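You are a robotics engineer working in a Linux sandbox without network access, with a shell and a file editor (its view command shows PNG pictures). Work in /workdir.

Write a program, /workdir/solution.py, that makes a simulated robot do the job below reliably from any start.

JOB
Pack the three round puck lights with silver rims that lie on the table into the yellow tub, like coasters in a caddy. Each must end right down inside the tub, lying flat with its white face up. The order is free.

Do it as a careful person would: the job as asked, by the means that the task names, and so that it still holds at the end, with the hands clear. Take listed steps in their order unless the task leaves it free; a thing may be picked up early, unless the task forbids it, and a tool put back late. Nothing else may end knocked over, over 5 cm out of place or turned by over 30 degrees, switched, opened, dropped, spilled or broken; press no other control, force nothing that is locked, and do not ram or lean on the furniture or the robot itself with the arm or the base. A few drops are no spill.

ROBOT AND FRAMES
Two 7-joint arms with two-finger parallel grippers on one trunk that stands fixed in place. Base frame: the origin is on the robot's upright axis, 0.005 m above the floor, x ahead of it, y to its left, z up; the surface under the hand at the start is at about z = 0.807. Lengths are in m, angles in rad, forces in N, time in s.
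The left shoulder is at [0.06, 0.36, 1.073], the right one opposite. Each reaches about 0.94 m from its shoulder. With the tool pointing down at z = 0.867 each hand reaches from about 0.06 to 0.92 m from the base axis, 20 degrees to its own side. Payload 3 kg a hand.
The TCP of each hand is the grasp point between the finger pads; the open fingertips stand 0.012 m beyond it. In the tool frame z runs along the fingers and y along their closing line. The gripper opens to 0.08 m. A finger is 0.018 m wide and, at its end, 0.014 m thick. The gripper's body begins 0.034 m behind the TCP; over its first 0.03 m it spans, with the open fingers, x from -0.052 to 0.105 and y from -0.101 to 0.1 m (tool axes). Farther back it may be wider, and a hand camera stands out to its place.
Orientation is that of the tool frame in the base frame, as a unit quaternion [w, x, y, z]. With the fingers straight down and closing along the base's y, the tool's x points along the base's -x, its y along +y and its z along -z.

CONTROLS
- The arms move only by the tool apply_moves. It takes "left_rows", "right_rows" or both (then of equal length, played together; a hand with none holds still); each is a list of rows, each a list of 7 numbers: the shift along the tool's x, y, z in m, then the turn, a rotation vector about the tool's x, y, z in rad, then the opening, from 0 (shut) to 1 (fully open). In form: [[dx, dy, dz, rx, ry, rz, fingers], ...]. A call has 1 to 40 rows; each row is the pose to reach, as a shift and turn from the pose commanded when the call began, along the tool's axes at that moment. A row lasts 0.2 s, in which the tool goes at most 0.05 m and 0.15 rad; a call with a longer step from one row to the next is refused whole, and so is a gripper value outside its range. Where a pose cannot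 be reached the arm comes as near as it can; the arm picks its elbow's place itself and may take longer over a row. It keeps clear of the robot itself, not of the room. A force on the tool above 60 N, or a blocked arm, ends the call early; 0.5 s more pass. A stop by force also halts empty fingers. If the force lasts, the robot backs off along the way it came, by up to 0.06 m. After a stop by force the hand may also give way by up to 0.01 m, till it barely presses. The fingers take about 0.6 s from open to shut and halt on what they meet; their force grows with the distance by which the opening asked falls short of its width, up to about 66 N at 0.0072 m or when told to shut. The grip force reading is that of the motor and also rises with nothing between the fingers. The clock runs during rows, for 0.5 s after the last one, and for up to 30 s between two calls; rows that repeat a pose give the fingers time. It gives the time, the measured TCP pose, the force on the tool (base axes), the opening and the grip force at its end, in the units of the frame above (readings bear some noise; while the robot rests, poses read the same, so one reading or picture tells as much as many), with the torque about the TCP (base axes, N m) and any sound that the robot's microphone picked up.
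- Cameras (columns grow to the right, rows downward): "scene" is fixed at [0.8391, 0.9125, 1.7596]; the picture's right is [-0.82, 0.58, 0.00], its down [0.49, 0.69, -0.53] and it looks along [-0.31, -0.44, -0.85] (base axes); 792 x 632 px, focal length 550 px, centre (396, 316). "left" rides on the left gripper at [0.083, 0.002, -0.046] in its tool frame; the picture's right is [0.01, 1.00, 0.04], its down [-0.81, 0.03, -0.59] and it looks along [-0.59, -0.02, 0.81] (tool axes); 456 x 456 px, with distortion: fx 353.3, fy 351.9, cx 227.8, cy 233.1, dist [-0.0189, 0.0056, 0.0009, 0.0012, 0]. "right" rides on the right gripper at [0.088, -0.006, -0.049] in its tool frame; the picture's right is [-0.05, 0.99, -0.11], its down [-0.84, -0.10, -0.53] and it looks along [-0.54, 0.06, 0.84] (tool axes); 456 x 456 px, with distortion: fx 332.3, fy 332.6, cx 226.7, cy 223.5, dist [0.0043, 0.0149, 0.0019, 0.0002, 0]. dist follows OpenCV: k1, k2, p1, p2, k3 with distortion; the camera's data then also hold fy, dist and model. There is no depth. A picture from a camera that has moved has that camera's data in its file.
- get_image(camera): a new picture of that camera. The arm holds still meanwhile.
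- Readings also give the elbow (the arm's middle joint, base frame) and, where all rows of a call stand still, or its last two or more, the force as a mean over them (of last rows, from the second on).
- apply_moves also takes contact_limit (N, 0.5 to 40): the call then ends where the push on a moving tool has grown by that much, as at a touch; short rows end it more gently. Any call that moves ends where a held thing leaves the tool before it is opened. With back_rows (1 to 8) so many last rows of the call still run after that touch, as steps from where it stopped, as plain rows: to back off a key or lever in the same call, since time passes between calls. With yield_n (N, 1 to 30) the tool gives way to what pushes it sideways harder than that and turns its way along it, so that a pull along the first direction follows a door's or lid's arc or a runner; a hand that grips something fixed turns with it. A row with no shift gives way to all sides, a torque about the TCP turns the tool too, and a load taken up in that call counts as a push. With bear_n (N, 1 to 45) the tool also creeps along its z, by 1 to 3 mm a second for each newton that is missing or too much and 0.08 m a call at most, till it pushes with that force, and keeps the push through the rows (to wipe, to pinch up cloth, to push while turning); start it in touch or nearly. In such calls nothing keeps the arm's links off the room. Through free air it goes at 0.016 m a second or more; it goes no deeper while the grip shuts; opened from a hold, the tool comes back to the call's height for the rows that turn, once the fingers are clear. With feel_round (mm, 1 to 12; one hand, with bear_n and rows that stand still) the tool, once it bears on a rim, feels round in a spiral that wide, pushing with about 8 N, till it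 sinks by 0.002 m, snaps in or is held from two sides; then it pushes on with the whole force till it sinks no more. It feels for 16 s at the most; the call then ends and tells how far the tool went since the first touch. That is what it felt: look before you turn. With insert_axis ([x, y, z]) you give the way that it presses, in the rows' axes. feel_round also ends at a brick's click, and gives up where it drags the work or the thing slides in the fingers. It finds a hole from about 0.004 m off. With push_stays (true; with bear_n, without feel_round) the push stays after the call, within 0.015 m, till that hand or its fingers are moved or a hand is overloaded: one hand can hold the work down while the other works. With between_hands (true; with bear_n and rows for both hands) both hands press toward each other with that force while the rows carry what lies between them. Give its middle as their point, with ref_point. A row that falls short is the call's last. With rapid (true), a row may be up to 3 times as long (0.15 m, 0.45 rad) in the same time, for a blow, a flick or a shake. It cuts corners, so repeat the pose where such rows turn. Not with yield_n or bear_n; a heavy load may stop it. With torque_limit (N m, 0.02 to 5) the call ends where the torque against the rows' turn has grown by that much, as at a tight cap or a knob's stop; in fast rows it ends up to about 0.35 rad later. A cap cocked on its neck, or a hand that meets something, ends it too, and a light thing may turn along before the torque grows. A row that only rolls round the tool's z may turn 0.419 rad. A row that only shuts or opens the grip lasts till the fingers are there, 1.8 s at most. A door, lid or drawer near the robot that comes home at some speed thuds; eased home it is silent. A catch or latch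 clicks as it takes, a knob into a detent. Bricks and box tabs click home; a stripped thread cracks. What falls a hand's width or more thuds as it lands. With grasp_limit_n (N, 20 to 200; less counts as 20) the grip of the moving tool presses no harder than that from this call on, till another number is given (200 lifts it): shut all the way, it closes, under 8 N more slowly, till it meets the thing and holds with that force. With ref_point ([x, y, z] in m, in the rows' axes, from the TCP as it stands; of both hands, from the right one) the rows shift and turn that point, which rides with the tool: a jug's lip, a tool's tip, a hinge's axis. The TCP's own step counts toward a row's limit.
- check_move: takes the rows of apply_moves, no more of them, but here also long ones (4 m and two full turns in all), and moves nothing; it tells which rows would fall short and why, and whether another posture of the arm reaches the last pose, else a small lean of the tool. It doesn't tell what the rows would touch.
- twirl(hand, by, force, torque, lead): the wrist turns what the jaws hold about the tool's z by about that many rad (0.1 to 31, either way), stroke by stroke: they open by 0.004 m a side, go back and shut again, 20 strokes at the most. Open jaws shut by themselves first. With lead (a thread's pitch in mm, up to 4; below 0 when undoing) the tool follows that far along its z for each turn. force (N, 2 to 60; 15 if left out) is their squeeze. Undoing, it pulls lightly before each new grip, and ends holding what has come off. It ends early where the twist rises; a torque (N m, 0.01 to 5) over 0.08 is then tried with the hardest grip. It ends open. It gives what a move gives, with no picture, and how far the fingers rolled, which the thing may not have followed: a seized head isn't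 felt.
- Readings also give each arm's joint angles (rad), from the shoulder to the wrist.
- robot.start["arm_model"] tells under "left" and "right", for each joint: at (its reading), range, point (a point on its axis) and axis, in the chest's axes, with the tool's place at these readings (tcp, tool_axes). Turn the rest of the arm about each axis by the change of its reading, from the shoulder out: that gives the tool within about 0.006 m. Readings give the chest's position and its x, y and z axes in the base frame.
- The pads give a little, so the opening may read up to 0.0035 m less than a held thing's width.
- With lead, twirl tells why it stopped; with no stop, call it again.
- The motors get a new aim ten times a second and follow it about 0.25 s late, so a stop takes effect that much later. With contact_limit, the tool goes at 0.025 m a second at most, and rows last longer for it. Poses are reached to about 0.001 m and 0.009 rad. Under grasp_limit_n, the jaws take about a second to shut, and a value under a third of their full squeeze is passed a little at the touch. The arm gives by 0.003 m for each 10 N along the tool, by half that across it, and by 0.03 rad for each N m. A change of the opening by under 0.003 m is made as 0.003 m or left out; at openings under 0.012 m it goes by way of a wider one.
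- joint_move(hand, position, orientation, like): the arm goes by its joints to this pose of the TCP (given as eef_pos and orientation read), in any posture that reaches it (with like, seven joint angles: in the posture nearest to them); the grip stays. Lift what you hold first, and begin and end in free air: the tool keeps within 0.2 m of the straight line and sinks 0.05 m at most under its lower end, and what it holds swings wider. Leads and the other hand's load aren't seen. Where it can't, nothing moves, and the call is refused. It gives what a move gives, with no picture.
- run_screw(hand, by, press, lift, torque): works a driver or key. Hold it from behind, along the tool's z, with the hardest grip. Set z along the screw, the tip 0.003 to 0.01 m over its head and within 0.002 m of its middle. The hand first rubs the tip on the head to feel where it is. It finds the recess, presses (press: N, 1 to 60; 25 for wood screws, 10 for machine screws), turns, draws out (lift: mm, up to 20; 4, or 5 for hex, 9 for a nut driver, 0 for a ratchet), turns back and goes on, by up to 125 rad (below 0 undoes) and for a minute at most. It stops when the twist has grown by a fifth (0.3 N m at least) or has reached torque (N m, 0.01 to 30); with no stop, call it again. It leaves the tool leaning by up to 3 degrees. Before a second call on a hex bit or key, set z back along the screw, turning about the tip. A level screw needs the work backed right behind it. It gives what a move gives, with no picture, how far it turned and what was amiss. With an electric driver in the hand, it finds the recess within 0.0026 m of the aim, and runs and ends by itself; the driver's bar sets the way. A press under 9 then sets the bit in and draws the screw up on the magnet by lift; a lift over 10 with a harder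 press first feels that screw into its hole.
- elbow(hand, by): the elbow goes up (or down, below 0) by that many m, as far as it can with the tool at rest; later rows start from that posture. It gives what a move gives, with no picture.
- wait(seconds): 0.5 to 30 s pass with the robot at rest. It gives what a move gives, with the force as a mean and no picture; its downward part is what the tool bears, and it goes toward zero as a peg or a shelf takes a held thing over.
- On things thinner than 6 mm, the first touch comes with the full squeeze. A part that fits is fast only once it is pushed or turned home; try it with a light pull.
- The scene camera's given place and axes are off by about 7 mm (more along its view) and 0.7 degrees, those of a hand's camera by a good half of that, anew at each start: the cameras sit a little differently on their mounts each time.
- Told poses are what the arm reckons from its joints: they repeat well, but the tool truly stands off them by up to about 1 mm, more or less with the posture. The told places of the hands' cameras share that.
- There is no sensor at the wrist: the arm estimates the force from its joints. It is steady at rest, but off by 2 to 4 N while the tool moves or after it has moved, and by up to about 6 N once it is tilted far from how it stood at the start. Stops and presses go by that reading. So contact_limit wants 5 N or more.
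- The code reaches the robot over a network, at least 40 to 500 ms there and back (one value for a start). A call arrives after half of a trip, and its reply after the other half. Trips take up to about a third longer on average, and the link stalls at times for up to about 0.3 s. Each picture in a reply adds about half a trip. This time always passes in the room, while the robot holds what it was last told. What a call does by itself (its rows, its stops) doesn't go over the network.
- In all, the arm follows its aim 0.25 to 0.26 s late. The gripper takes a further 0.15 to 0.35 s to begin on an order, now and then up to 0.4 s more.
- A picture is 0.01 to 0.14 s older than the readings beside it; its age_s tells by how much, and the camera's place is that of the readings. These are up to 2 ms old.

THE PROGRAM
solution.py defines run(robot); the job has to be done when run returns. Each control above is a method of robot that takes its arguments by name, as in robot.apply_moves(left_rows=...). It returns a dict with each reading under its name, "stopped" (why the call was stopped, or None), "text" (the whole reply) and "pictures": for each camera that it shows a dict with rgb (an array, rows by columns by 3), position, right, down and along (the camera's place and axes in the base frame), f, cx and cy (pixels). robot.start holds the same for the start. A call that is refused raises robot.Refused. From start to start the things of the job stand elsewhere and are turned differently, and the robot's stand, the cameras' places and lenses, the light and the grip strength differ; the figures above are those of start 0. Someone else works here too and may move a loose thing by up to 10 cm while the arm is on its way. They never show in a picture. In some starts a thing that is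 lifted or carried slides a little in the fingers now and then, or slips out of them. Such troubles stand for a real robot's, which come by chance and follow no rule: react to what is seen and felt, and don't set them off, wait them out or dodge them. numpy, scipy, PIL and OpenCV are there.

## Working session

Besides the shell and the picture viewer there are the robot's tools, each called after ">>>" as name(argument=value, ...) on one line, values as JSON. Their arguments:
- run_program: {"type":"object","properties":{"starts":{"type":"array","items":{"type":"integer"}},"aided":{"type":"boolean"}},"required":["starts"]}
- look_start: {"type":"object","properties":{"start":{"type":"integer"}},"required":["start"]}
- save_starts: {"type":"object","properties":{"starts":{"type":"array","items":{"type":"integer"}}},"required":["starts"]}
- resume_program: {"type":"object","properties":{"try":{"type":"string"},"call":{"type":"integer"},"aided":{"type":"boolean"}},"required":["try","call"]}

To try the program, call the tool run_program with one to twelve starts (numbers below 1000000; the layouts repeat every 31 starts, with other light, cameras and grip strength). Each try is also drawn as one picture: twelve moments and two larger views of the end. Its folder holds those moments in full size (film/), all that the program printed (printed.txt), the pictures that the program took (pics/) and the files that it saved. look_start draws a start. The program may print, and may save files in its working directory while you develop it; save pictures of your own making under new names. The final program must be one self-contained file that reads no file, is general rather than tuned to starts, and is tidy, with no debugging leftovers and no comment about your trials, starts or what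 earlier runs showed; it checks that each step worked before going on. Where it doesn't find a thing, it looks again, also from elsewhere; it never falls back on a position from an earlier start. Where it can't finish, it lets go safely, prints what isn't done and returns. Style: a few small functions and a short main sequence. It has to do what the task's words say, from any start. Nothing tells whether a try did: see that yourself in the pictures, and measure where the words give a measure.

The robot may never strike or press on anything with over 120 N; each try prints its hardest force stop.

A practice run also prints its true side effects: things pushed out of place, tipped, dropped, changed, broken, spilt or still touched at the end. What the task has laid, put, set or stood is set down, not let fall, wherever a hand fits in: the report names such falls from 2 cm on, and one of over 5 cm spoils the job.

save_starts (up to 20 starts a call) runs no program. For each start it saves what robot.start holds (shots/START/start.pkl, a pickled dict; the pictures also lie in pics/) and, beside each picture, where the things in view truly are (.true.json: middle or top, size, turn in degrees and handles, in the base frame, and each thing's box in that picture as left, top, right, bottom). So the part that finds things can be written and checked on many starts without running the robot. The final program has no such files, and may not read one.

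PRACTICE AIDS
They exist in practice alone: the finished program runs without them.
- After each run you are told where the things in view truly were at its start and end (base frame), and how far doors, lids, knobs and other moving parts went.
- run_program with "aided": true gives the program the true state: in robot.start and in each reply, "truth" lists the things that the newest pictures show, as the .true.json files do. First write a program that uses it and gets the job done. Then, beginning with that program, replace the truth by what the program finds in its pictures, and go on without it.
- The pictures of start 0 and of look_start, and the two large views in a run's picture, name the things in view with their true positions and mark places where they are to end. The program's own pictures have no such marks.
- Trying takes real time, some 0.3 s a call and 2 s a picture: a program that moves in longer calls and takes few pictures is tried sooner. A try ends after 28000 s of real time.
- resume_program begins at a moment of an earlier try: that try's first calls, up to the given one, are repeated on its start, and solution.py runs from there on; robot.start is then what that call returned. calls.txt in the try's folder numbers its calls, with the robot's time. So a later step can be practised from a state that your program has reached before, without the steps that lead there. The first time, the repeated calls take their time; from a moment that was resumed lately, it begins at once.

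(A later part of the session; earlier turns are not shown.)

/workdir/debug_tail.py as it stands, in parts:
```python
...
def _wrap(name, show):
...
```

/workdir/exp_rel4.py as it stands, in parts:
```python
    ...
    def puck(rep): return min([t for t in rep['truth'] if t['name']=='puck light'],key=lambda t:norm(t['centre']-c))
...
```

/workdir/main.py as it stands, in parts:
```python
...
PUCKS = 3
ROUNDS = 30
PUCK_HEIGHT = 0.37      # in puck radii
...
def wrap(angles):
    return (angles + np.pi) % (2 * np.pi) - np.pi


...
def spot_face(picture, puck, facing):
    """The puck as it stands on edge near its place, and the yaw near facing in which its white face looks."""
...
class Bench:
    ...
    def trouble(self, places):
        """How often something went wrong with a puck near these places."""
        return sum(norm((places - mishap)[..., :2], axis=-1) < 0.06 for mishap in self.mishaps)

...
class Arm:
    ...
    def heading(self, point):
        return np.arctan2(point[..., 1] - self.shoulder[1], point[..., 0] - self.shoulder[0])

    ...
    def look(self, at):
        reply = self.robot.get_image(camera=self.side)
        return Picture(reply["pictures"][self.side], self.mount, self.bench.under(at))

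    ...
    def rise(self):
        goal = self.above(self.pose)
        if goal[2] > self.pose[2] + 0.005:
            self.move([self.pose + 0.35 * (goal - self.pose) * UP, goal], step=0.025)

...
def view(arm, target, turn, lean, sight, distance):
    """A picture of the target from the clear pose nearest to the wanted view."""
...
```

```bash
cd /workdir && cat main.py | sed -n 521,1100p
```

```text
        """Go home, and unwind the arm there if its elbow has wandered."""
        with suppress(Setback, self.robot.Refused):
            if norm(self.pose - self.home) > 0.03:
                self.move(self.route(self.home))
            if abs(self.reply[self.side + "_joint angles"][2]) > 1.2:
                self.reply = self.robot.joint_move(hand=self.side, position=self.home[:3].tolist(),
                                                   orientation=[0, 0, 1, 0], like=REST_POSTURE)


def use(arms, place, then=None):
    """The arm that best reaches the place and, if possible, the next one; the other arm makes way."""
    def effort(arm):
        later = 0 if then is None else min(arm.effort(then), EASY_REACH)
        return max(arm.effort(place), later) + 0.05 * arm.effort(place)

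    arm, other = sorted(arms, key=effort)
    other.park()
    return arm


# ---------------------------------------------------------------- finding

def view(arm, target, turn, lean, sight, distance):
    """A picture of the target from the clear pose nearest to the wanted view."""
    options = np.array(list(product(TURNS, np.radians([-10, 0, 10, 20, 30]), distance + np.arange(5) * 0.04)))
    poses = make_poses(target, arm.heading(target) + options[:, 0], options[:, 1])
    line = np.array([-np.sin(np.radians(sight)), 0, np.cos(np.radians(sight))])
    poses[:, :3] -= attitude(poses).apply(arm.eye + options[:, 2:] * line)
    costs = abs(options - [np.radians(turn), np.radians(lean), distance]) @ [1.5, 1.5, 5]
    costs += arm.strain(poses) + 3 * arm.risk(poses, arm.bench)
    arm.go_above_best(poses, np.where(poses[:, 2] > arm.bench.height + TRAVEL_HEIGHT, costs, np.inf))
    return arm.look(target)


def survey(arm, kind, guess, views):
    """Locate a disc from several sides; gives it and the pictures."""
    pictures, discs = [], []
    for wanted in views:
        pictures.append(view(arm, guess, *wanted))
        discs.append(spot(pictures[-1], kind, guess))
        guess = discs[-1].centre
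    return triangulate(pictures, discs, kind), pictures


def sightings(arms, kind, height):
    """Places where such a disc may be: by the scene camera, then by hand cameras all along the table."""
    bench = arms[0].bench
    middle = bench.under(bench.tub.centre if bench.tub else [0.6, 0])
    lift = np.array([0, 0, height])
    for arm in arms:
        arm.park()
    picture = Picture(arms[0].robot.get_image(camera="scene")["pictures"]["scene"], Mount(), middle)
    discs = find_discs(picture, kind, bench.under([0.6, 0]) + lift, (0.5, 1.15), 0.003)
    yield from sorted((disc.centre for disc in discs[:6] if disc.score > 0.6 * kind.least_score), key=bench.trouble)
    middle += bench.ahead * (min(bench.front, 0.95) - 0.25 - middle @ bench.ahead)
    for aside in (0, 0.3, 0.6, -0.3, -0.6):
        place = middle + aside * np.cross([0, 0, 1], bench.ahead)
        with suppress(Setback):
            discs = find_discs(view(use(arms, place), place, *WIDE_VIEW), kind, place + lift, 0.4, 0.003)
            yield from (disc.centre for disc in discs if disc.score > 0.8 * kind.least_score)


def find_tub(arms, bench):
    """Locate the tub, and with it the table's height and the cabinets."""
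    for guess in sightings(arms, ROUGH_TUB, 0.07):
        seen = [Picture(a.robot.start["pictures"][a.side], a.mount, bench.under(guess)) for a in arms]
        bench.find_cabinets(seen)
        with suppress(Setback):
            arm = use(arms, guess)
            for views in (FAR_VIEWS, NEAR_VIEWS):
                tub, pictures = survey(arm, TUB, guess, views)
                guess, bench.height = tub.centre, tub.centre[2] - TUB_HEIGHT * tub.radius
                seen += pictures
                bench.find_cabinets(seen)
            return tub
    raise Setback("the tub is not found")


def find_puck(arms, bench):
    """A puck outside the tub that a hand can get at: that arm, the puck and what lies around it."""
    for guess in sightings(arms, PUCK, 0.012):
        if norm((guess - bench.tub.centre)[:2]) > 1.3 * bench.tub.radius:
            with suppress(Setback):
                arm = use(arms, guess, bench.tub.centre)
                return arm, *survey(arm, PUCK, guess, NEAR_VIEWS)
    raise Setback("no further puck is found within reach")


def count_packed(arms, bench):
    """Look into the tub, wherever it stands now; gives the height of the stack in pucks."""
    guess = (bench.tub or find_tub(arms, bench)).centre
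    bench.tub = None
    bench.tub, pictures = survey(use(arms, guess), TUB, guess, TUB_VIEWS)
    return stack_height(pictures, bench.tub)


# ---------------------------------------------------------------- handling

def tip_depth(lean):
    """How far the fingertips reach below the TCP."""
    return 0.0125 * np.cos(lean) + 0.009 * abs(np.sin(lean))


def poses_at(arm, point, leans):
    """Poses with the fingertips at the point, and their costs: upright and unturned ones are cheapest."""
    turn, lean = np.array(list(product(TURNS, np.radians(leans)))).T
    poses = make_poses(point, arm.heading(point) + turn, lean) + np.outer(tip_depth(lean), UP)
    return poses, arm.strain(poses) + 2 * abs(lean) + 0.3 * abs(turn)


@dataclass
class Hold:
    """Poses in which to take hold of a puck, their costs, and where the hand is to go from each."""
    poses: np.ndarray
    costs: np.ndarray
    sequel: callable = lambda pose: pose
    grips: bool = True


def grips(arm, centre, clutter):
    poses, costs = poses_at(arm, arm.bench.under(centre), (0, 10, 18, 24, 30))
    costs += arm.risk(poses, arm.bench) + np.maximum(arm.risk(poses, clutter), arm.risk(poses + 0.012 * UP, clutter))
    return Hold(poses, costs)


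def upended(poses, radius, angles=SWEEP):
    """Where gripping poses go as a puck turns up by the angles with its low edge at the table."""
    height = tip_depth(STAND_LEAN) + TIP_GAP
    aheads = (height - PUCK_HEIGHT * radius / 2) * np.sin(angles)
    ups = height * (np.cos(angles) - 1) + radius * np.sin(angles)
    return np.array([shifted(poses, ahead, 0, up) - [0, 0, 0, 0, angle, 0]
                     for ahead, up, angle in zip(aheads, ups, angles)])


def stands(arm, places, radius, clutter):
    """Grips from which a puck is turned up on its edge, place by place."""
    turns = np.radians(np.r_[-140:-59:10, 60:141:10])
    places = np.reshape(places, (-1, 1, 3))
    poses = make_poses(places, arm.heading(places) + turns, STAND_LEAN).reshape(-1, 6) + tip_depth(STAND_LEAN) * UP
    costs = np.max([arm.strain(on) + arm.risk(on, arm.bench) + arm.risk(on, clutter)
                    for on in upended(poses, radius, SWEEP[::2])], 0)
    costs += np.ravel(abs(abs(turns) - 1.8) + 1.5 * arm.bench.trouble(places) + 0 * places[..., 0])
    return Hold(poses, costs, lambda pose: upended(pose, radius))


def draws(arm, puck, clutter):
    """Ways to draw the puck over the table, each with its cost and that of the grip that follows."""
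    middle = puck.centre - [0, 0, PUCK_HEIGHT * puck.radius / 2]
    for way, length in product(ring(24), (0.02, 0.035, 0.05, 0.08, 0.11)):
        shift, goal = make_poses(way * length), puck.centre + way * length
        lead = middle + (puck.radius - 0.005) * ring(24)[ring(24) @ way > -0.1]
        bumps = 2 * clutter.risk(np.linspace(lead + 0.006 * way, lead + length * way, 12), 0.002).max()
        if bumps < np.inf:
            poses, costs = poses_at(arm, puck.centre + 0.55 * puck.radius * way, (0, 15, 25, 32, 38))
            costs += np.max([arm.strain(on) + arm.risk(on, arm.bench, HAND) + arm.risk(on, clutter, HAND)
                             for on in np.linspace(poses, poses + shift, 2 + int(length / 0.03))], 0)
            then = min(grips(arm, goal, clutter).costs.min(), 20 + 30 * norm(goal - arm.home[:3]))
            yield 0.4 * costs.min() + bumps + 10 * length + then, Hold(poses, costs, partial(np.add, shift), grips=False)


def choose_hold(arm, puck, pictures):
    """Grip the puck where it lies, unless it is much easier to get at a little way off."""
    grip = grips(arm, puck.centre, Clutter(arm.bench, pictures, puck))
    if grip.costs.min() < 4:
        return grip
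    for wanted in FAR_VIEWS:
        with suppress(Setback):
            pictures.append(view(arm, arm.bench.under(0.72 * puck.centre + 0.28 * arm.home[:3]), *wanted))
    clutter = Clutter(arm.bench, pictures, puck)
    grip = grips(arm, puck.centre, clutter)
    cost, hold = min([(grip.costs.min() - 8, grip), *draws(arm, puck, clutter)], key=lambda plan: plan[0])
    if cost == np.inf:
        raise Setback("a puck lies where the hand cannot get at it")
    return hold


def draw_out(arm, puck, hold):
    """Draw the puck over the table with shut fingertips; gives its new place."""
    pose = arm.go_above_best(hold.poses, hold.costs, hold.sequel)
    spot(arm.look(puck.centre), PUCK, puck.centre, within=0.008)
    arm.grip(0.0)
    arm.creep(pose + 0.02 * UP)
    arm.touch_down(pose)
    arm.follow([arm.pose, hold.sequel(arm.pose)] - 0.0015 * UP, step=0.004)
    arm.rise()
    arm.let_go()
    return puck.centre + (hold.sequel(pose) - pose)[:3]


def pick(arm, puck, hold):
    """Grip the puck across its rim with the fingertips just off the table; gives that pose."""
    pose = arm.go_above_best(hold.poses, hold.costs, hold.sequel)
    spot(arm.look(puck.centre), PUCK, puck.centre, within=0.006)
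    arm.creep(pose + 0.035 * UP)
    spot(arm.look(puck.centre), PUCK, puck.centre, within=0.008)
    arm.creep(pose + 0.02 * UP)
    arm.touch_down(pose)
    table = arm.pose[2] - tip_depth(pose[4])
    arm.move(np.r_[pose[:2], arm.pose[2] + TIP_GAP, pose[3:]])
    if not arm.grasp(2 * puck.radius):
        raise Setback("the fingers missed the puck")
    arm.bench.height = table
    return arm.pose


def lower(arm, pose, play):
    """Bring the held puck straight down onto what is to bear it."""
    arm.creep([np.r_[pose[:2], arm.pose[2], pose[3:]], pose + (play + 0.005) * UP])
    arm.touch_down(pose, play)


@contextmanager
def carrying(arm, width):
    """Lift the held puck, and put it back if what follows goes wrong."""
    pose = arm.pose
    arm.hanging = max(pose[2] - arm.bench.height - 0.016, 0)
    try:
        arm.rise()
        yield
    except Setback:
        with suppress(Setback):
            if arm.grasp(width):
                arm.rise()
                arm.move(arm.route(arm.above(pose)))
        if arm.grasp(width):
            arm.creep(pose + 0.02 * UP)
            arm.touch_down(pose, play=0.015)
        raise
    finally:
        arm.hanging = 0.0


def free_places(arm, packer, puck, pictures):
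    """Places to set the puck down, priced by how well the packing arm can stand it up there."""
    bench = arm.bench
    along = 0.3 * np.cross(UP[:3], bench.ahead)
    for target in [(puck.centre + bench.tub.centre) / 2, *bench.tub.centre + np.outer([0, 1, -1], along)]:
        with suppress(Setback):
            pictures.append(view(arm, bench.under(target), *WIDE_VIEW))
        clutter = Clutter(bench, pictures, puck)
        places = grid(bench.under(packer.shoulder), 0.8, 0.02).reshape(-1, 3)
        costs = 2 * clutter.risk(places, puck.radius + 0.01) + bench.risk(places, 0.06)
        costs += sum(risk(EASY_REACH - hand.effort(places), 0.06, 0.015, 1.5) for hand in (arm, packer))
        places, costs = places[costs < np.inf], costs[costs < np.inf]
        standing = stands(packer, places, puck.radius, clutter).costs.reshape(len(places), -1).min(1)
        if arm is not packer or (costs + standing < 2).any():
            break
    standing = standing if arm is packer else np.minimum(standing, 6)
    return places, costs + 2 * standing + norm(places - bench.tub.centre, axis=1), clutter


def pass_on(arm, puck, hold, packer, pictures):
    """Move the puck to a free place within the packing arm's reach; gives that place."""
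    places, costs, clutter = free_places(arm, packer, puck, pictures)
    if not np.isfinite(costs).any():
        raise Setback("there is no free place to stand a puck up")
    pose = pick(arm, puck, hold)
    with carrying(arm, 2 * puck.radius):
        poses = make_poses(places, arm.heading(places), pose[4])
        poses[:, 2] = pose[2]
        costs += arm.strain(poses) + arm.risk(poses, arm.bench) + arm.risk(poses, clutter)
        goal = arm.go_above_best(poses, costs)
        lower(arm, goal, play=0.015)
    arm.let_go()
    return np.r_[goal[:2], puck.centre[2]]


def stand_up(arm, puck, hold):
    """Turn the puck up on its edge and let go; gives it and the yaw in which its top then looks."""
    pose = pick(arm, puck, hold)
    sweep = hold.sequel(pose)
    try:
        arm.move(sweep + 0.012 * UP, step=0.01)
        arm.touch_down(sweep[-1], play=0.01)
    except Setback:
        if arm.grasp(2 * puck.radius):
            arm.move([*sweep[sweep[:, 4] > arm.pose[4]][::-1], pose] + 0.012 * UP, step=0.01)
            arm.touch_down(pose, play=0.01)
        raise
    arm.grip(1.0)
    arm.move(arm.pose + 1.1 * puck.radius * UP, step=0.0015)  # slowly: the fingers brake a puck that rolls
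    arm.move(arm.pose + 0.05 * UP)
    return Disc(arm.bench.under(pose) + [0, 0, puck.radius], puck.radius), pose[3]


def find_face(arm, puck, facing):
    """Look at the standing puck from one side after another till its white face shows."""
    for yaw in facing + np.radians([0, 180, 90, -90]):
        with suppress(Setback):
            turn = np.degrees(wrap(yaw + np.pi - arm.heading(puck.centre)))
            return spot_face(view(arm, puck.centre, turn, 20, 36, 0.24), puck, yaw)
    raise Setback("no puck stands on edge")


def pinch(arm, puck, facing):
    """Take the standing puck by its faces and tip it back a little, white face up."""
    heading = arm.heading(puck.centre)
    turns = wrap(facing + np.radians([-90, 90]) - heading)
    poses = make_poses(puck.centre, heading + turns) + (puck.radius - PINCH) * UP

    def tipped(pose):
        return np.r_[pose[:5], np.sign(np.sin(facing - pose[3])) * LAY_ROLL]

    pose = arm.go_above_best(poses, arm.strain(poses) + arm.risk(poses, arm.bench) + abs(turns), tipped)
    arm.creep([pose + 0.03 * UP, pose])
    if not arm.grasp(PUCK_HEIGHT * puck.radius):
        raise Setback("the fingers missed the standing puck")
    arm.move([pose + 0.006 * UP, tipped(pose)], step=0.003)


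def lay_in(arm, puck, packed):
    """Lower the pinched puck aslant till its low edge rests in the tub, and draw the fingers away."""
    tub, thickness, side = arm.bench.tub, PUCK_HEIGHT * puck.radius, np.sign(arm.pose[5])
    floor = (TUB_HEIGHT - TUB_DEPTH) * tub.radius + packed * thickness
    height = floor + puck.radius * np.cos(LAY_ROLL) + thickness / 2 * np.sin(LAY_ROLL)
    middles = make_poses(arm.bench.under(tub.centre), arm.heading(tub.centre) + TURNS, 0, side * LAY_ROLL)
    poses = drawn_back(shifted(middles, 0, 0.2 * side * puck.radius, height), puck.radius - PINCH)
    with carrying(arm, thickness):
        pose = arm.go_above_best(poses, arm.strain(poses) + arm.risk(poses + 0.08 * UP, arm.bench) + 0.3 * abs(TURNS))
        spot(arm.look(tub.centre), TUB, tub.centre, within=0.008)
        lower(arm, pose, play=0.018)
        arm.move([shifted(arm.pose, 0, side * share * puck.radius, 0.001) for share in (0, 0.15)], step=0.003)
    arm.grip((thickness + 0.006) / 0.08)
    arm.move(drawn_back(arm.pose, 0.04), step=0.005)
    arm.look(tub.centre) #DBG


def make_room(arm, packer, puck, pictures):
    """Draw or carry the puck on till the packing arm has room to stand it up; gives it and the grips."""
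    bench = arm.bench
    for _ in range(8):
        if arm is packer:
            with suppress(Setback):
                pictures += (view(arm, bench.under(puck.centre), *wanted) for wanted in [WIDE_VIEW] + FAR_VIEWS)
            hold = stands(arm, bench.under(puck.centre), puck.radius, Clutter(bench, pictures, puck))
            print("  stands", arm.side, packer.side, hold.costs.round(1)) #DBG
            if hold.costs.min() < 3.5:
                return puck, hold
        with bench.minding(puck):
            hold = choose_hold(arm, puck, pictures)
            place = pass_on(arm, puck, hold, packer, pictures) if hold.grips else draw_out(arm, puck, hold)
        if hold.grips and arm is not packer:
            arm.park()
            arm = packer
        puck, pictures = survey(arm, PUCK, place, NEAR_VIEWS)
    raise Setback("no room is found to stand a puck up")


@contextmanager
def attempt(arms):
    """Tell of a setback, and leave the hands open and clear in any case."""
    try:
        yield
    except Setback as setback:
        print("Setback:", setback)
    for arm in arms:
        arm.let_go()


def pack_one(arms, bench, packed):
    arm, puck, pictures = find_puck(arms, bench)
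    packer = min(arms, key=lambda a: (max(a.effort(bench.tub.centre), EASY_REACH), a is not arm))
    puck, hold = make_room(arm, packer, puck, pictures)
    with bench.minding(puck):
        puck, facing = stand_up(packer, puck, hold)
        for _ in range(3):
            puck, facing = find_face(packer, puck, facing)
            with attempt(arms):
                pinch(packer, puck, facing)
                return lay_in(packer, puck, packed)


def run(robot):
    bench = Bench((robot.start["left_eef_pos"][2] + robot.start["right_eef_pos"][2]) / 2 - 0.3)
    arms = [Arm(robot, side, bench) for side in ("left", "right")]
    packed = 0
    for _ in range(12):
        with attempt(arms):
            packed = round(count_packed(arms, bench))
            if packed >= PUCKS:
                break
            pack_one(arms, bench, packed)
    for arm in arms:
        arm.park()
    if packed != PUCKS:
        print(f"Not done: {packed} of {PUCKS} puck lights are seen to lie flat in the tub.")
```

```bash
cd /workdir && cat debug_tail.py; cat mk.sh; cat story.py; cat seg.sh; cat show2.py; cat t_face.py; cat faceset.py; cat rp.py; ls; ls runs | tail -30; nproc
```

```text
# ======== debugging hooks (practice only)
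import functools as _ft, time as _time, traceback as _tb
np.set_printoptions(precision=4, suppress=True, linewidth=200)
_S = {"n": 0, "t": 0, "truth": [], "pic": 0}
def _tr():
    return ' '.join(('P' if t['name'][0]=='p' else 'T')+str(t['centre']).replace(' ','')+(('/%s'%t.get('tilt','skew')) if t.get('tilt',1) else '') for t in _S['truth'] if t['name'] in ('puck light','yellow tub'))
class _Proxy:
    def __init__(s, r): s._r=r; s.start=r.start; s.Refused=r.Refused
    def __getattr__(s, k):
        f=getattr(s._r,k)
        def g(**kw):
            out=f(**kw); _S['n']+=1; _S['t']=out.get('t',_S['t'])
            if out.get('truth'): _S['truth']=out['truth']
            if k=='get_image':
                import pickle
                c=kw['camera']; d=dict(out['pictures'][c]); d['rgb']=cv2.imencode('.png',np.asarray(d['rgb']))[1]
                pickle.dump(dict(data=d,cam=c,truth=out.get('truth'),reply=_S.get('reply')),open('p%03d_%s.pkl'%(_S['n'],c),'wb'))
            elif k!='check_move':
                _S['reply']={a:b for a,b in out.items() if a not in('pictures','truth')}
                side=kw.get('hand') or ('left' if 'left_rows' in kw else 'right')
                extra=[l for l in out['text'].split('\n') if not l.startswith(('left','right','chest','t:','stopped'))]
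                print('      #%d t=%.1f %s'%(_S['n'],_S['t'],side[0]),out[side+'_eef_pos'],'F',out[side+'_force'],'op',out[side+'_opening'],'q',out[side+'_joint angles'],(out['stopped'] or '')[:110],*extra)
            elif 'fall short' in out['text']: print('      check:',out['text'][:60],'...',out['text'][-150:])
            return out
        return g
def _wrap(name, show):
    f=globals().get(name)
    if f is None: return
    @_ft.wraps(f)
    def g(*a,**k):
        n=_S['n']
        try: out=f(*a,**k)
        except Setback as e:
            print('  !',name,'#%d-%d'%(n,_S['n']),e,'|',_tr()); raise
        print('  >',name,'#%d-%d'%(n,_S['n']),show(a,out),'|',_tr()); return out
    globals()[name]=g
_wrap('spot',lambda a,o:(a[1].name,o.centre,round(float(o.radius),4),round(float(o.score),2)))
_ls=least_squares
def least_squares(*a,**k):
    r=_ls(*a,**k); _S['cost']=r.cost; return r
_wrap('triangulate',lambda a,o:(a[2].name,o.centre,round(float(o.radius),4),'cost %.1f'%_S['cost'],a[0][0].mount.error))
_wrap('choose_hold',lambda a,o:(a[0].side,np.degrees(o.poses[o.costs.argmin(),3:]).round(),'cost %.2f'%o.costs.min(),'grip' if o.grips else o.sequel(0)[:2],'front %.1f %.3f gap %.3f'%(np.degrees(np.arcsin(a[0].bench.ahead[1])),a[0].bench.front,a[0].bench.front-a[1].centre@a[0].bench.ahead)))
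for _n in ('draw_out','pick','put_in_tub','set_down','pass_on','stand_up','find_face','pinch','lay_in'): _wrap(_n,lambda a,o:(o,'table %.4f'%a[0].bench.height))
for _n in ('count_packed','seat','face_up','find_tub','has_slid'): _wrap(_n,lambda a,o:o)
_wrap('free_places',lambda a,o:(len(o[0]),int(np.isfinite(o[1]).sum()),o[0][o[1].argmin()],o[1].min()))
_run=run
def run(robot):
    t0=_time.process_time()
    try: _run(_Proxy(robot))
    except Exception: print('CRASH',_tb.format_exc())
    print('cpu %.0f'%(_time.process_time()-t0)); print(' '*3000)
#!/bin/sh
cd /workdir; cat main.py debug_tail.py > solution.py; python3 -c "import solution"
"""story.py RUN [start]: compact account of the steps of a try."""
import sys,glob,re,numpy as np
num=r'-?\d+\.?\d*(?:e-?\d+)?'
def things(l):
    t=l.split(' | ')[-1] if ' | ' in l else ''
    P=[(np.array(eval(a)),b) for a,b in re.findall(r'P(\[[^\]]*\])(/\w+)?',t)]; T=re.findall(r'T(\[[^\]]*\])',t)
    return P,(np.array(eval(T[0])) if T else None)
mm=lambda v:str((np.asarray(v)*1000).round().astype(int)).replace(' ',',').replace('[,','[').replace(',,',',').replace(',,',',')
for d in sorted(glob.glob('runs/%s_start%s'%(sys.argv[1],sys.argv[2] if len(sys.argv)>2 else '*'))):
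    out=[]; T0=None; pk=None; Tb=None
    for l in open(d+'/printed.txt'):
        P,T=things(l); head=l.split(' | ')[0]
        if T0 is None: T0=T
        v=[float(x) for x in re.findall(num,re.sub(r'#\d+-\d+|float\d\d','',head))]
        n=(re.findall(r'#\d+-(\d+)',head) or [''])[0]
        near=lambda c:min(P,key=lambda p:np.linalg.norm(p[0][:2]-c[:2])) if P else None
        if l.startswith('  > count_packed'): out.append('\n #%s n=%.1f'%(n,v[0]))
        elif l.startswith('  stands'): w=l.split(); out.append('%s%s st=%s'%(w[1][0],w[2][0],min(v) if v else 'inf'))
        elif l.startswith('  > free_places'): out.append('free(%d,%s)'%(v[1],'%.1f'%v[5] if len(v)>5 else 'inf'))
        elif l.startswith('  > pick'): pk=np.array(v[:3]); out.append('pick(%.2f,%.2f,y%d,l%d)'%(v[0],v[1],np.degrees(v[3]),round(np.degrees(v[4]))))
        elif l.startswith('  > pass_on'): out.append('passed')
        elif l.startswith('  > draw_out'): out.append('drawn')
        elif l.startswith('  > find_face'):
            p=near(np.array(v[:3])); out.append('face(%.2f'%v[4]+(' rolled %d err%s'%(np.linalg.norm(p[0][:2]-pk[:2])*1000,mm(v[:2]-p[0][:2])) if p else ' off %d'%(np.linalg.norm(v[:2]-pk[:2])*1000))+')'); Tb=T
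        elif l.startswith('  > lay_in'): out.append('LAID'+(' tub'+mm((T-T0)[:2]) if T is not None and T0 is not None else ''))
        elif l.startswith('  ! ') and not l.startswith('  ! spot') and not (out and out[-1].startswith('!')): out.append('!%s#%s'%(l.split()[1],n))
        elif l.startswith('Setback'): out.append('<'+re.sub(r'stopped in row \d+ \(\w+ hand\): ','',l[9:].strip())[:48]+'>')
        elif l.startswith(('Not done','CRASH','cpu')) or 'Error' in l: out.append(l.strip())
    print('==',d[5:],*out)
#!/bin/sh
# seg.sh RUN START FROM TO
awk -v a=$3 -v b=$4 '{ if (match($0,/#[0-9]+(-[0-9]+)?/)) { s=substr($0,RSTART+1,RLENGTH-1); sub(/.*-/,"",s); n=s+0 } if (n>=a && n<=b) print }' runs/$1_start$2/printed.txt | sed 's/array//g; s/np.float..//g; s/stopped in row/row/; s/(\(left\|right\) hand): the//; s/Disc(centre=//' | sed "${5:-s/ q \[[^]]*\]//}" | tr -s ' ' | cut -c1-${W:-190}
import sys,glob,re
from rp import *; from mont import mont
ims=[]
for a in sys.argv[3:]:
    run,rs=a.split(':'); run=run.replace('_','_start')
    ns=sorted(int(re.search(r'/p(\d+)_',f).group(1)) for f in glob.glob(f'runs/{run}/p*_*.pkl'))
    for r in rs.split(','):
        lo,hi=(list(map(int,r.split('-')))*2)[:2]
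        for n in ns:
            if lo<=n<=hi:
                im=load(run,n).bgr; cv2.putText(im,run[9:]+':'+str(n),(5,25),0,.9,(0,0,255),2); ims.append(im)
mont(ims,'v/a.png',int(sys.argv[1]),int(sys.argv[2]))
import sys,time
from faceset import *
for run,k,P,puck,f in cases(*sys.argv[1:]):
    T=[x for x in P.info['truth'] or [] if x['name']=='puck light' and x.get('tilt')==90 and np.linalg.norm(x['centre']-puck.centre)<.12]
    t=time.time()
    try:
        d,y=M.spot_face(P,puck,f); print(run[9:],k,'%.2f'%d.score,round(np.degrees(y-f)),((d.centre-T[0]['centre'])[:2]*1000).round() if T else '',end=' ; ')
    except M.Setback: print(run[9:],k,'none',end=' ; ')
print(time.time()-t)
import re,glob,numpy as np
from rp import *
def cases(*runs):
    for d in sorted(x for r in runs for x in glob.glob(f'runs/{r}_start*')):
        t=open(d+'/printed.txt').read()
        for m in re.finditer(r'  > stand_up #\d+-(\d+) \(\(Disc\(centre=array\((\[.*?\])\), radius=np.float64\((.*?)\), score=1.0\), np.float64\((.*?)\)',t):
            n=int(m[1]); puck=M.Disc(np.array(eval(m[2])),float(m[3])); f=float(m[4])
            e=re.search(r' find_face #%d-(\d+)'%n,t)
            for k in range(n+1,int(e[1])+1 if e else 0):
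                if glob.glob(f'{d}/p{k:03d}_*.pkl'):
                    P=load(d[5:],k,on=puck.centre-[0,0,puck.radius]); v=P.told_place-puck.centre
                    yield d[5:],k,P,puck,(f if v[0]*np.cos(f)+v[1]*np.sin(f)>0 else f+np.pi)
import pickle,glob,cv2,numpy as np, main as M, tl
def load(run,n,mount=None,on=None):
    f=glob.glob(f'runs/{run}/p{n:03d}_*.pkl')[0]; d=pickle.load(open(f,'rb')); D=dict(d['data']); D['rgb']=cv2.imdecode(D['rgb'],1)
    if on is None:
        a=np.array(D['along']); p=np.array(D['position']); z=tl.facts(int(run.split('start')[1])%31)[2]; on=p+a*(z-p[2])/a[2]
    P=M.Picture(D,mount or M.Mount(),on); P.data=D; P.info=d; P.bgr=D['rgb'][...,::-1].copy(); return P
def overlay(P):
    im=P.bgr.copy(); m=~P.bare; im[m]=(im[m]*0.5+[128,0,128]).clip(0,255); return im
class FakeRobot:
    def __init__(s,n): s.start=tl.start(n)
brief.sh
debug_tail.py
exp_flip.py
exp_rel.py
exp_rel2.py
exp_rel3.py
exp_rel4.py
exp_stand.py
exp_tilt.py
explib.py
faceset.py
jstat.py
main.py
main_v1.py
main_v2.py
main_v3.py
main_v4a.py
mk.sh
mont.py
pics
relstat.py
rp.py
runs
seg.sh
shots
show.py
show2.py
solution.py
start0
story.py
t_cost.py
t_count.py
t_count2.py
t_count3.py
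t_count4.py
t_face.py
t_front.py
t_held.py
t_map.py
t_mask.py
t_mouth.py
t_polar.py
t_rel.py
t_roll.py
t_slid.py
t_stackview.py
t_stand.py
t_tub.py
tl.py
tubset.py
v
vis.py
016_start16
016_start17
016_start18
016_start21
016_start24
016_start25
016_start5
016_start9
017_start16
017_start17
017_start19
017_start21
017_start5
018_start16
019_start12
019_start16
019_start5
020_start12
020_start16
021_start12
022_start12
023_start16
024_start12
024_start16
024_start20
024_start5
025_start12
025_start16
026_start16
026_start19
2
```

```bash
cd /workdir && cp main.py main_v4b.py && grep -n "def seat" -A22 main_v3.py; grep -n "def face_up" -A14 main_v3.py; grep -n "^def run" -A40 main_v3.py; cat exp_flip.py; cat t_count4.py
```

```text
713:def run(robot):
714-    bench = Bench((robot.start["left_eef_pos"][2] + robot.start["right_eef_pos"][2]) / 2 - 0.3)
715-    arms = [Arm(robot, side, bench) for side in ("left", "right")]
716-    packed = 0
717-    for _ in range(16):
718-        try:
719-            packed = round(count_packed(arms, bench))
720-            if packed >= PUCKS:
721-                break
722-            advance(arms, bench)
723-        except Setback as setback:
724-            print("Setback:", setback)
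725-        for arm in arms:
726-            arm.let_go()
727-    for arm in arms:
728-        arm.park()
729-    if packed != PUCKS:
730-        print(f"Not done: {packed} of {PUCKS} puck lights are seen to lie flat in the tub.")

_lay=lay_in
_S['flips']=0
def lay_in(arm,puck,packed):
    _S['flips']+=1
    if _S["flips"]%2==0: return _lay(arm,puck,packed)
    pose=arm.pose
    arm.move([np.r_[pose[:5],0]+0.006*UP,np.r_[pose[:5],-pose[5]]],step=0.003)
    arm.grip(0.25); arm.move(drawn_back(arm.pose,0.04),step=0.005); raise Setback('FLIPPED')
import re,glob,sys,pickle
from rp import *
from main import *
def cases(runs):
    for d in sorted(x for r in runs for x in glob.glob(f'runs/{r}_start*')):
        L=open(d+'/printed.txt').read().split('\n'); ns=[]
        for i,l in enumerate(L):
            if l.startswith('  > spot'): ns.append(int(re.search(r'#(\d+)',l)[1]))
            if l.startswith('  > count_packed') and 'triangulate' in L[i-1]: yield d[5:],ns[-3:],L[i-1]
def prep(a):
    run,ns,l=a
    mt=M.Mount(); mt.error=np.array(eval(re.findall(r"'cost [\d.]+', array\((\[.*?\])",l)[0]))
    ps=[load(run,n,mt) for n in ns]
    e=[float(v) for v in re.findall(r'-?\d+\.\d*',l.split("array",1)[1])[:5]]
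    return ps,M.Disc(np.array(e[:3]),e[3])
def job(a):
    pictures,tub=prep(a)
    radius = PUCK_RADIUS * tub.radius
    counts = np.arange(0.3, 3.8, 0.1); fits = []
    for count in counts:
        depth = TUB_DEPTH * tub.radius - count * PUCK_HEIGHT * radius
        middles = grid(tub.centre - [0, 0, depth], 0.013, 0.0008).reshape(-1, 1, 3)
        steps = [p.sample(p.light, middles + (radius - 0.002) * ring(32), 0) - p.sample(p.light, middles + radius * ring(32), 0) for p in pictures]
        shares = ramp(np.array(steps), 0.03, 0.2).mean(2)
        fits.append(shares[:, shares.sum(0).argmax()])
    fits = np.array(fits); best = fits.mean(1) > fits.mean(1).max() - 0.03
    c=counts[best].mean(); mid=tub.centre-[0,0,TUB_DEPTH*tub.radius-c*PUCK_HEIGHT*radius]
    yel=np.mean([np.median(p.sample(p.tint[1],grid(mid,0.015,0.002))) for p in pictures])
    return a[0],a[1][-1],c,fits.mean(1).max(),fits[best].max(),yel
if __name__=='__main__':
    from multiprocessing import Pool
    R=Pool(4).map(job,list(cases(sys.argv[1:]))); pickle.dump(R,open('v/counts.pkl','wb'))
    A=np.array([r[2:] for r in R]); print(len(A))
    print('mean fit hist',np.histogram(A[:,1],np.arange(0.3,1.01,0.05))[0])
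    for r in R:
        if 0.66<r[3]<0.9: print(r[0],r[1],'count %.1f mean %.2f best %.2f yellow %.2f'%r[2:])
    print('yellow when fit>0.9',np.percentile(A[A[:,1]>.9,3],[0,50,100]).round(2),'fit<0.66',np.percentile(A[A[:,1]<.66,3],[0,5,50,100]).round(2))
    print('count dev',np.percentile((A[:,0]-A[:,0].round())[A[:,1]>.85],[0,5,50,95,100]).round(2))
```

```bash
cd /workdir && python3 story.py 024; python3 story.py 026
```

```text
== 024_start12 
 #30 n=0.0 rr st=inf free(43,0.5) pick(0.70,0.03,y21,l0) passed 
 #92 n=0.0 rr st=0.4 pick(0.64,-0.74,y76,l26) face(0.83 rolled 3 err[1,-1]) LAID tub[-1,-3] 
 #158 n=1.2 rr st=1.3 pick(0.52,-0.76,y78,l26) face(1.00 rolled 1 err[0,0]) LAID tub[-1,-1] 
 #225 n=2.1 rr st=2.3 !pick#250 <the right hand finds no clear pose> 
 #259 n=2.1 rr st=2.4 pick(0.47,-0.13,y-90,l26) face(0.77 rolled 0 err[3,-1]) LAID tub[-1,-1] 
 #324 n=3.1 cpu 12
== 024_start16 
 #30 n=0.0 ll st=0.1 pick(0.58,0.70,y-77,l26) face(1.00 rolled 1 err[0,2]) LAID tub[1,8] 
 #96 n=1.0 ll st=inf free(56,0.4) pick(0.48,-0.02,y-22,l0) passed 
 #147 n=1.1 ll st=0.1 pick(0.42,0.06,y-139,l26) face(0.93 rolled 48 err[2,0]) LAID tub[0,21] 
 #212 n=2.1 ll st=inf free(35,2.6) pick(0.66,0.45,y18,l10) passed 
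 #263 n=2.1 ll st=2.9 pick(0.62,0.64,y96,l26) face(0.98 rolled 2 err[0,1]) LAID tub[0,20] 
 #329 n=3.0 cpu 10
== 024_start20 
 #30 n=0.0 ll st=inf free(40,1.5) pick(0.40,0.69,y35,l0) passed 
 #81 n=0.0 ll st=inf free(30,2.4) pick(0.55,0.74,y68,l0) passed 
 #132 n=0.0 ll st=inf free(50,0.8) pick(0.38,0.27,y-55,l0) passed 
 #183 n=0.0 ll st=0.2 pick(0.46,0.80,y-62,l26) face(0.96 rolled 1 err[-1,0]) LAID tub[-1,1] 
 #249 n=1.1 ll st=0.9 pick(0.66,0.64,y95,l26) face(0.92 rolled 6 err[-1,1]) LAID tub[0,3] 
 #323 n=2.1 ll st=2.5 pick(0.62,0.34,y98,l26) face(0.99 rolled 1 err[-1,1]) LAID tub[0,3] 
 #398 n=3.0 cpu 13
== 024_start5 
 #30 n=0.0 ll st=1.3 pick(0.35,0.71,y-79,l26) face(0.97 rolled 4 err[-2,0]) LAID tub[3,6] 
 #98 n=1.0 ll st=0.1 pick(0.41,0.59,y-67,l26) face(0.83 rolled 6 err[1,0]) !lay_in#146 <the held thing left the tool; the commanded pose> 
 #156 n=1.1 rr st=3.8 free(31,0.8) pick(0.39,0.24,y61,l0) passed 
 #208 n=1.0 rr st=1.2 !pick#234 <the right hand finds no clear pose> 
 #244 n=1.0 rr st=1.1 !pick#270 <the right hand finds no clear pose> 
 #280 n=1.0 rr st=1.4 !pick#306 <the right hand finds no clear pose> 
 #316 n=1.0 rr st=1.4 !pick#342 <the right hand finds no clear pose> 
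 #352 n=1.1 rr st=1.1 !pick#378 <the right hand finds no clear pose> 
 #388 n=1.0 rr st=1.4 pick(0.36,0.18,y-49,l26) face(0.91 rolled 9 err[0,2]) !lay_in#441 <the held thing left the tool; the commanded pose> 
 #452 n=1.1 ll st=0.1 pick(0.43,0.52,y-76,l26) !stand_up#486 <the held thing left the tool; the commanded pose> 
 #497 n=1.0 ll st=0.1 pick(0.43,0.53,y-75,l26) !stand_up#531 <the held thing left the tool; the commanded pose> 
 #542 n=1.1 ll st=0.1 pick(0.43,0.53,y-75,l26) !stand_up#576 <the held thing left the tool; the commanded pose> Not done: 1 of 3 puck lights are seen to lie flat in the tub. cpu 18
== 026_start16 
 #30 n=0.0 ll st=inf free(162,0.4) pick(0.66,0.45,y-1,l10) passed ll st=0.7 !pick#104 <no puck is seen near [0.38 0.58 0.94]> !count_packed#130 <the left hand finds no clear pose> 
 #160 n=0.0 ll st=0.5 pick(0.37,0.52,y116,l26) face(1.00 rolled 3 err[-1,3]) <FLIPPED> face(1.00 rolled 10 err[-25,49]) !pinch#219 <the fingers missed the standing puck> face(0.80 rolled 10 err[-26,56]) !pinch#228 <the fingers missed the standing puck> 
 #239 n=0.0 ll st=inf free(56,0.4) pick(0.48,-0.02,y-22,l0) passed ll st=0.1 pick(0.42,0.06,y-139,l26) face(0.99 rolled 102 err[-53,79]) LAID tub[0,0] 
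 #349 n=1.1 ll st=0.1 pick(0.58,0.70,y133,l26) face(1.00 rolled 0 err[-3,2]) <FLIPPED> face(0.78 rolled 0 err[-33,34]) !pinch#411 <the fingers missed the standing puck> !find_face#426 <no puck stands on edge> 
 #435 n=1.1 ll st=2.0 pick(0.36,0.53,y130,l26) face(1.00 rolled 8 err[0,0]) LAID tub[-2,24] 
 #506 n=2.1 ll st=1.6 pick(0.57,0.72,y135,l26) face(1.00 rolled 2 err[0,0]) <FLIPPED> !find_face#577 <no puck stands on edge> 
 #586 n=2.1 ll st=3.1 pick(0.58,0.71,y-76,l26) face(1.00 rolled 3 err[0,0]) LAID tub[-2,24] 
 #658 n=3.1 cpu 29
== 026_start19 
 #30 n=0.0 ll st=0.4 !pick#58 <no puck is seen near [0.49 0.86 0.96]> 
 #78 n=0.0 ll st=inf free(111,0.5) pick(0.52,0.94,y81,l0) passed ll st=0.1 pick(0.36,0.76,y-46,l26) face(1.00 rolled 5 err[1,0]) <FLIPPED> face(0.96 rolled 15 err[18,-21]) !pinch#179 <the fingers missed the standing puck> face(0.87 rolled 15 err[-17,20]) !pinch#192 <the fingers missed the standing puck> 
 #203 n=0.0 ll st=0.5 pick(0.37,0.75,y-48,l26) face(1.00 rolled 2 err[1,-1]) LAID tub[0,-1] 
 #280 n=1.1 ll st=1.2 pick(0.28,0.66,y-66,l26) face(1.00 rolled 0 err[0,-1]) <FLIPPED> face(0.99 rolled 12 err[11,-26]) !pinch#339 <the fingers missed the standing puck> face(0.90 rolled 12 err[-18,19]) !pinch#352 <the fingers missed the standing puck> 
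 #363 n=1.1 ll st=0.2 pick(0.35,0.02,y39,l26) face(1.00 rolled 8 err[0,0]) LAID tub[-2,-25] 
 #432 n=2.0 ll st=0.9 pick(0.29,0.65,y-57,l26) face(1.00 rolled 4 err[0,-1]) <FLIPPED> face(0.89 rolled 12 err[-21,18]) !pinch#495 <the fingers missed the standing puck> face(1.00 rolled 12 err[19,-18]) !pinch#508 <the fingers missed the standing puck> 
 #519 n=2.0 ll st=2.2 pick(0.28,0.66,y-66,l26) face(1.00 rolled 3 err[0,0]) LAID tub[-2,-25] 
 #592 n=2.9 cpu 25
```

```bash
cd /workdir && python3 - <<'E'
s=open('main.py').read()
def rep(a,b):
    global s
    assert s.count(a)==1,(s.count(a),a)
    s=s.replace(a,b)
rep('''    arm.look(tub.centre) #DBG
''','''    arm.rise()
''')
rep('''    """Look at the standing puck from one side after another till its white face shows."""
    for yaw in facing + np.radians([0, 180, 90, -90]):
        with suppress(Setback):
            turn = np.degrees(wrap(yaw + np.pi - arm.heading(puck.centre)))
            return spot_face(view(arm, puck.centre, turn, 20, 36, 0.24), puck, yaw)
''','''    """Look at the standing puck from one side after another till its white face shows.

    In one view a lying puck can look like a standing one, so a steeper view has to agree.
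    """
    for side in facing + np.radians([0, 180, 90, -90]):
        with suppress(Setback):
            turn = np.degrees(wrap(side + np.pi - arm.heading(puck.centre)))
            first, _ = spot_face(view(arm, puck.centre, turn, 20, 36, 0.24), puck, side)
            second, yaw = spot_face(view(arm, first.centre, turn, 0, 36, 0.2), first, side)
            if norm(second.centre - first.centre) < 0.008:
                return second, yaw
''')
rep('''    costs += np.ravel(abs(abs(turns) - 1.8) + 1.5 * arm.bench.trouble(places) + 0 * places[..., 0])
''','''    costs += np.tile(abs(abs(turns) - 1.8), len(places)) + 1.5 * arm.bench.trouble(poses[:, :3])
''')
rep("for _ in range(12):","for _ in range(ROUNDS):")
open('main.py','w').write(s)
t=open('debug_tail.py').read()
t=t.replace("_run=run\n","_wrap('spot_face',lambda a,o:(o[0].centre,round(float(o[0].score),2),round(np.degrees(o[1]-a[2]))))\n_run=run\n")
open('debug_tail.py','w').write(t)
E
sed -i 's/^ROUNDS = 30/ROUNDS = 20/' main.py; ./mk.sh
```

```text
(no output)
```

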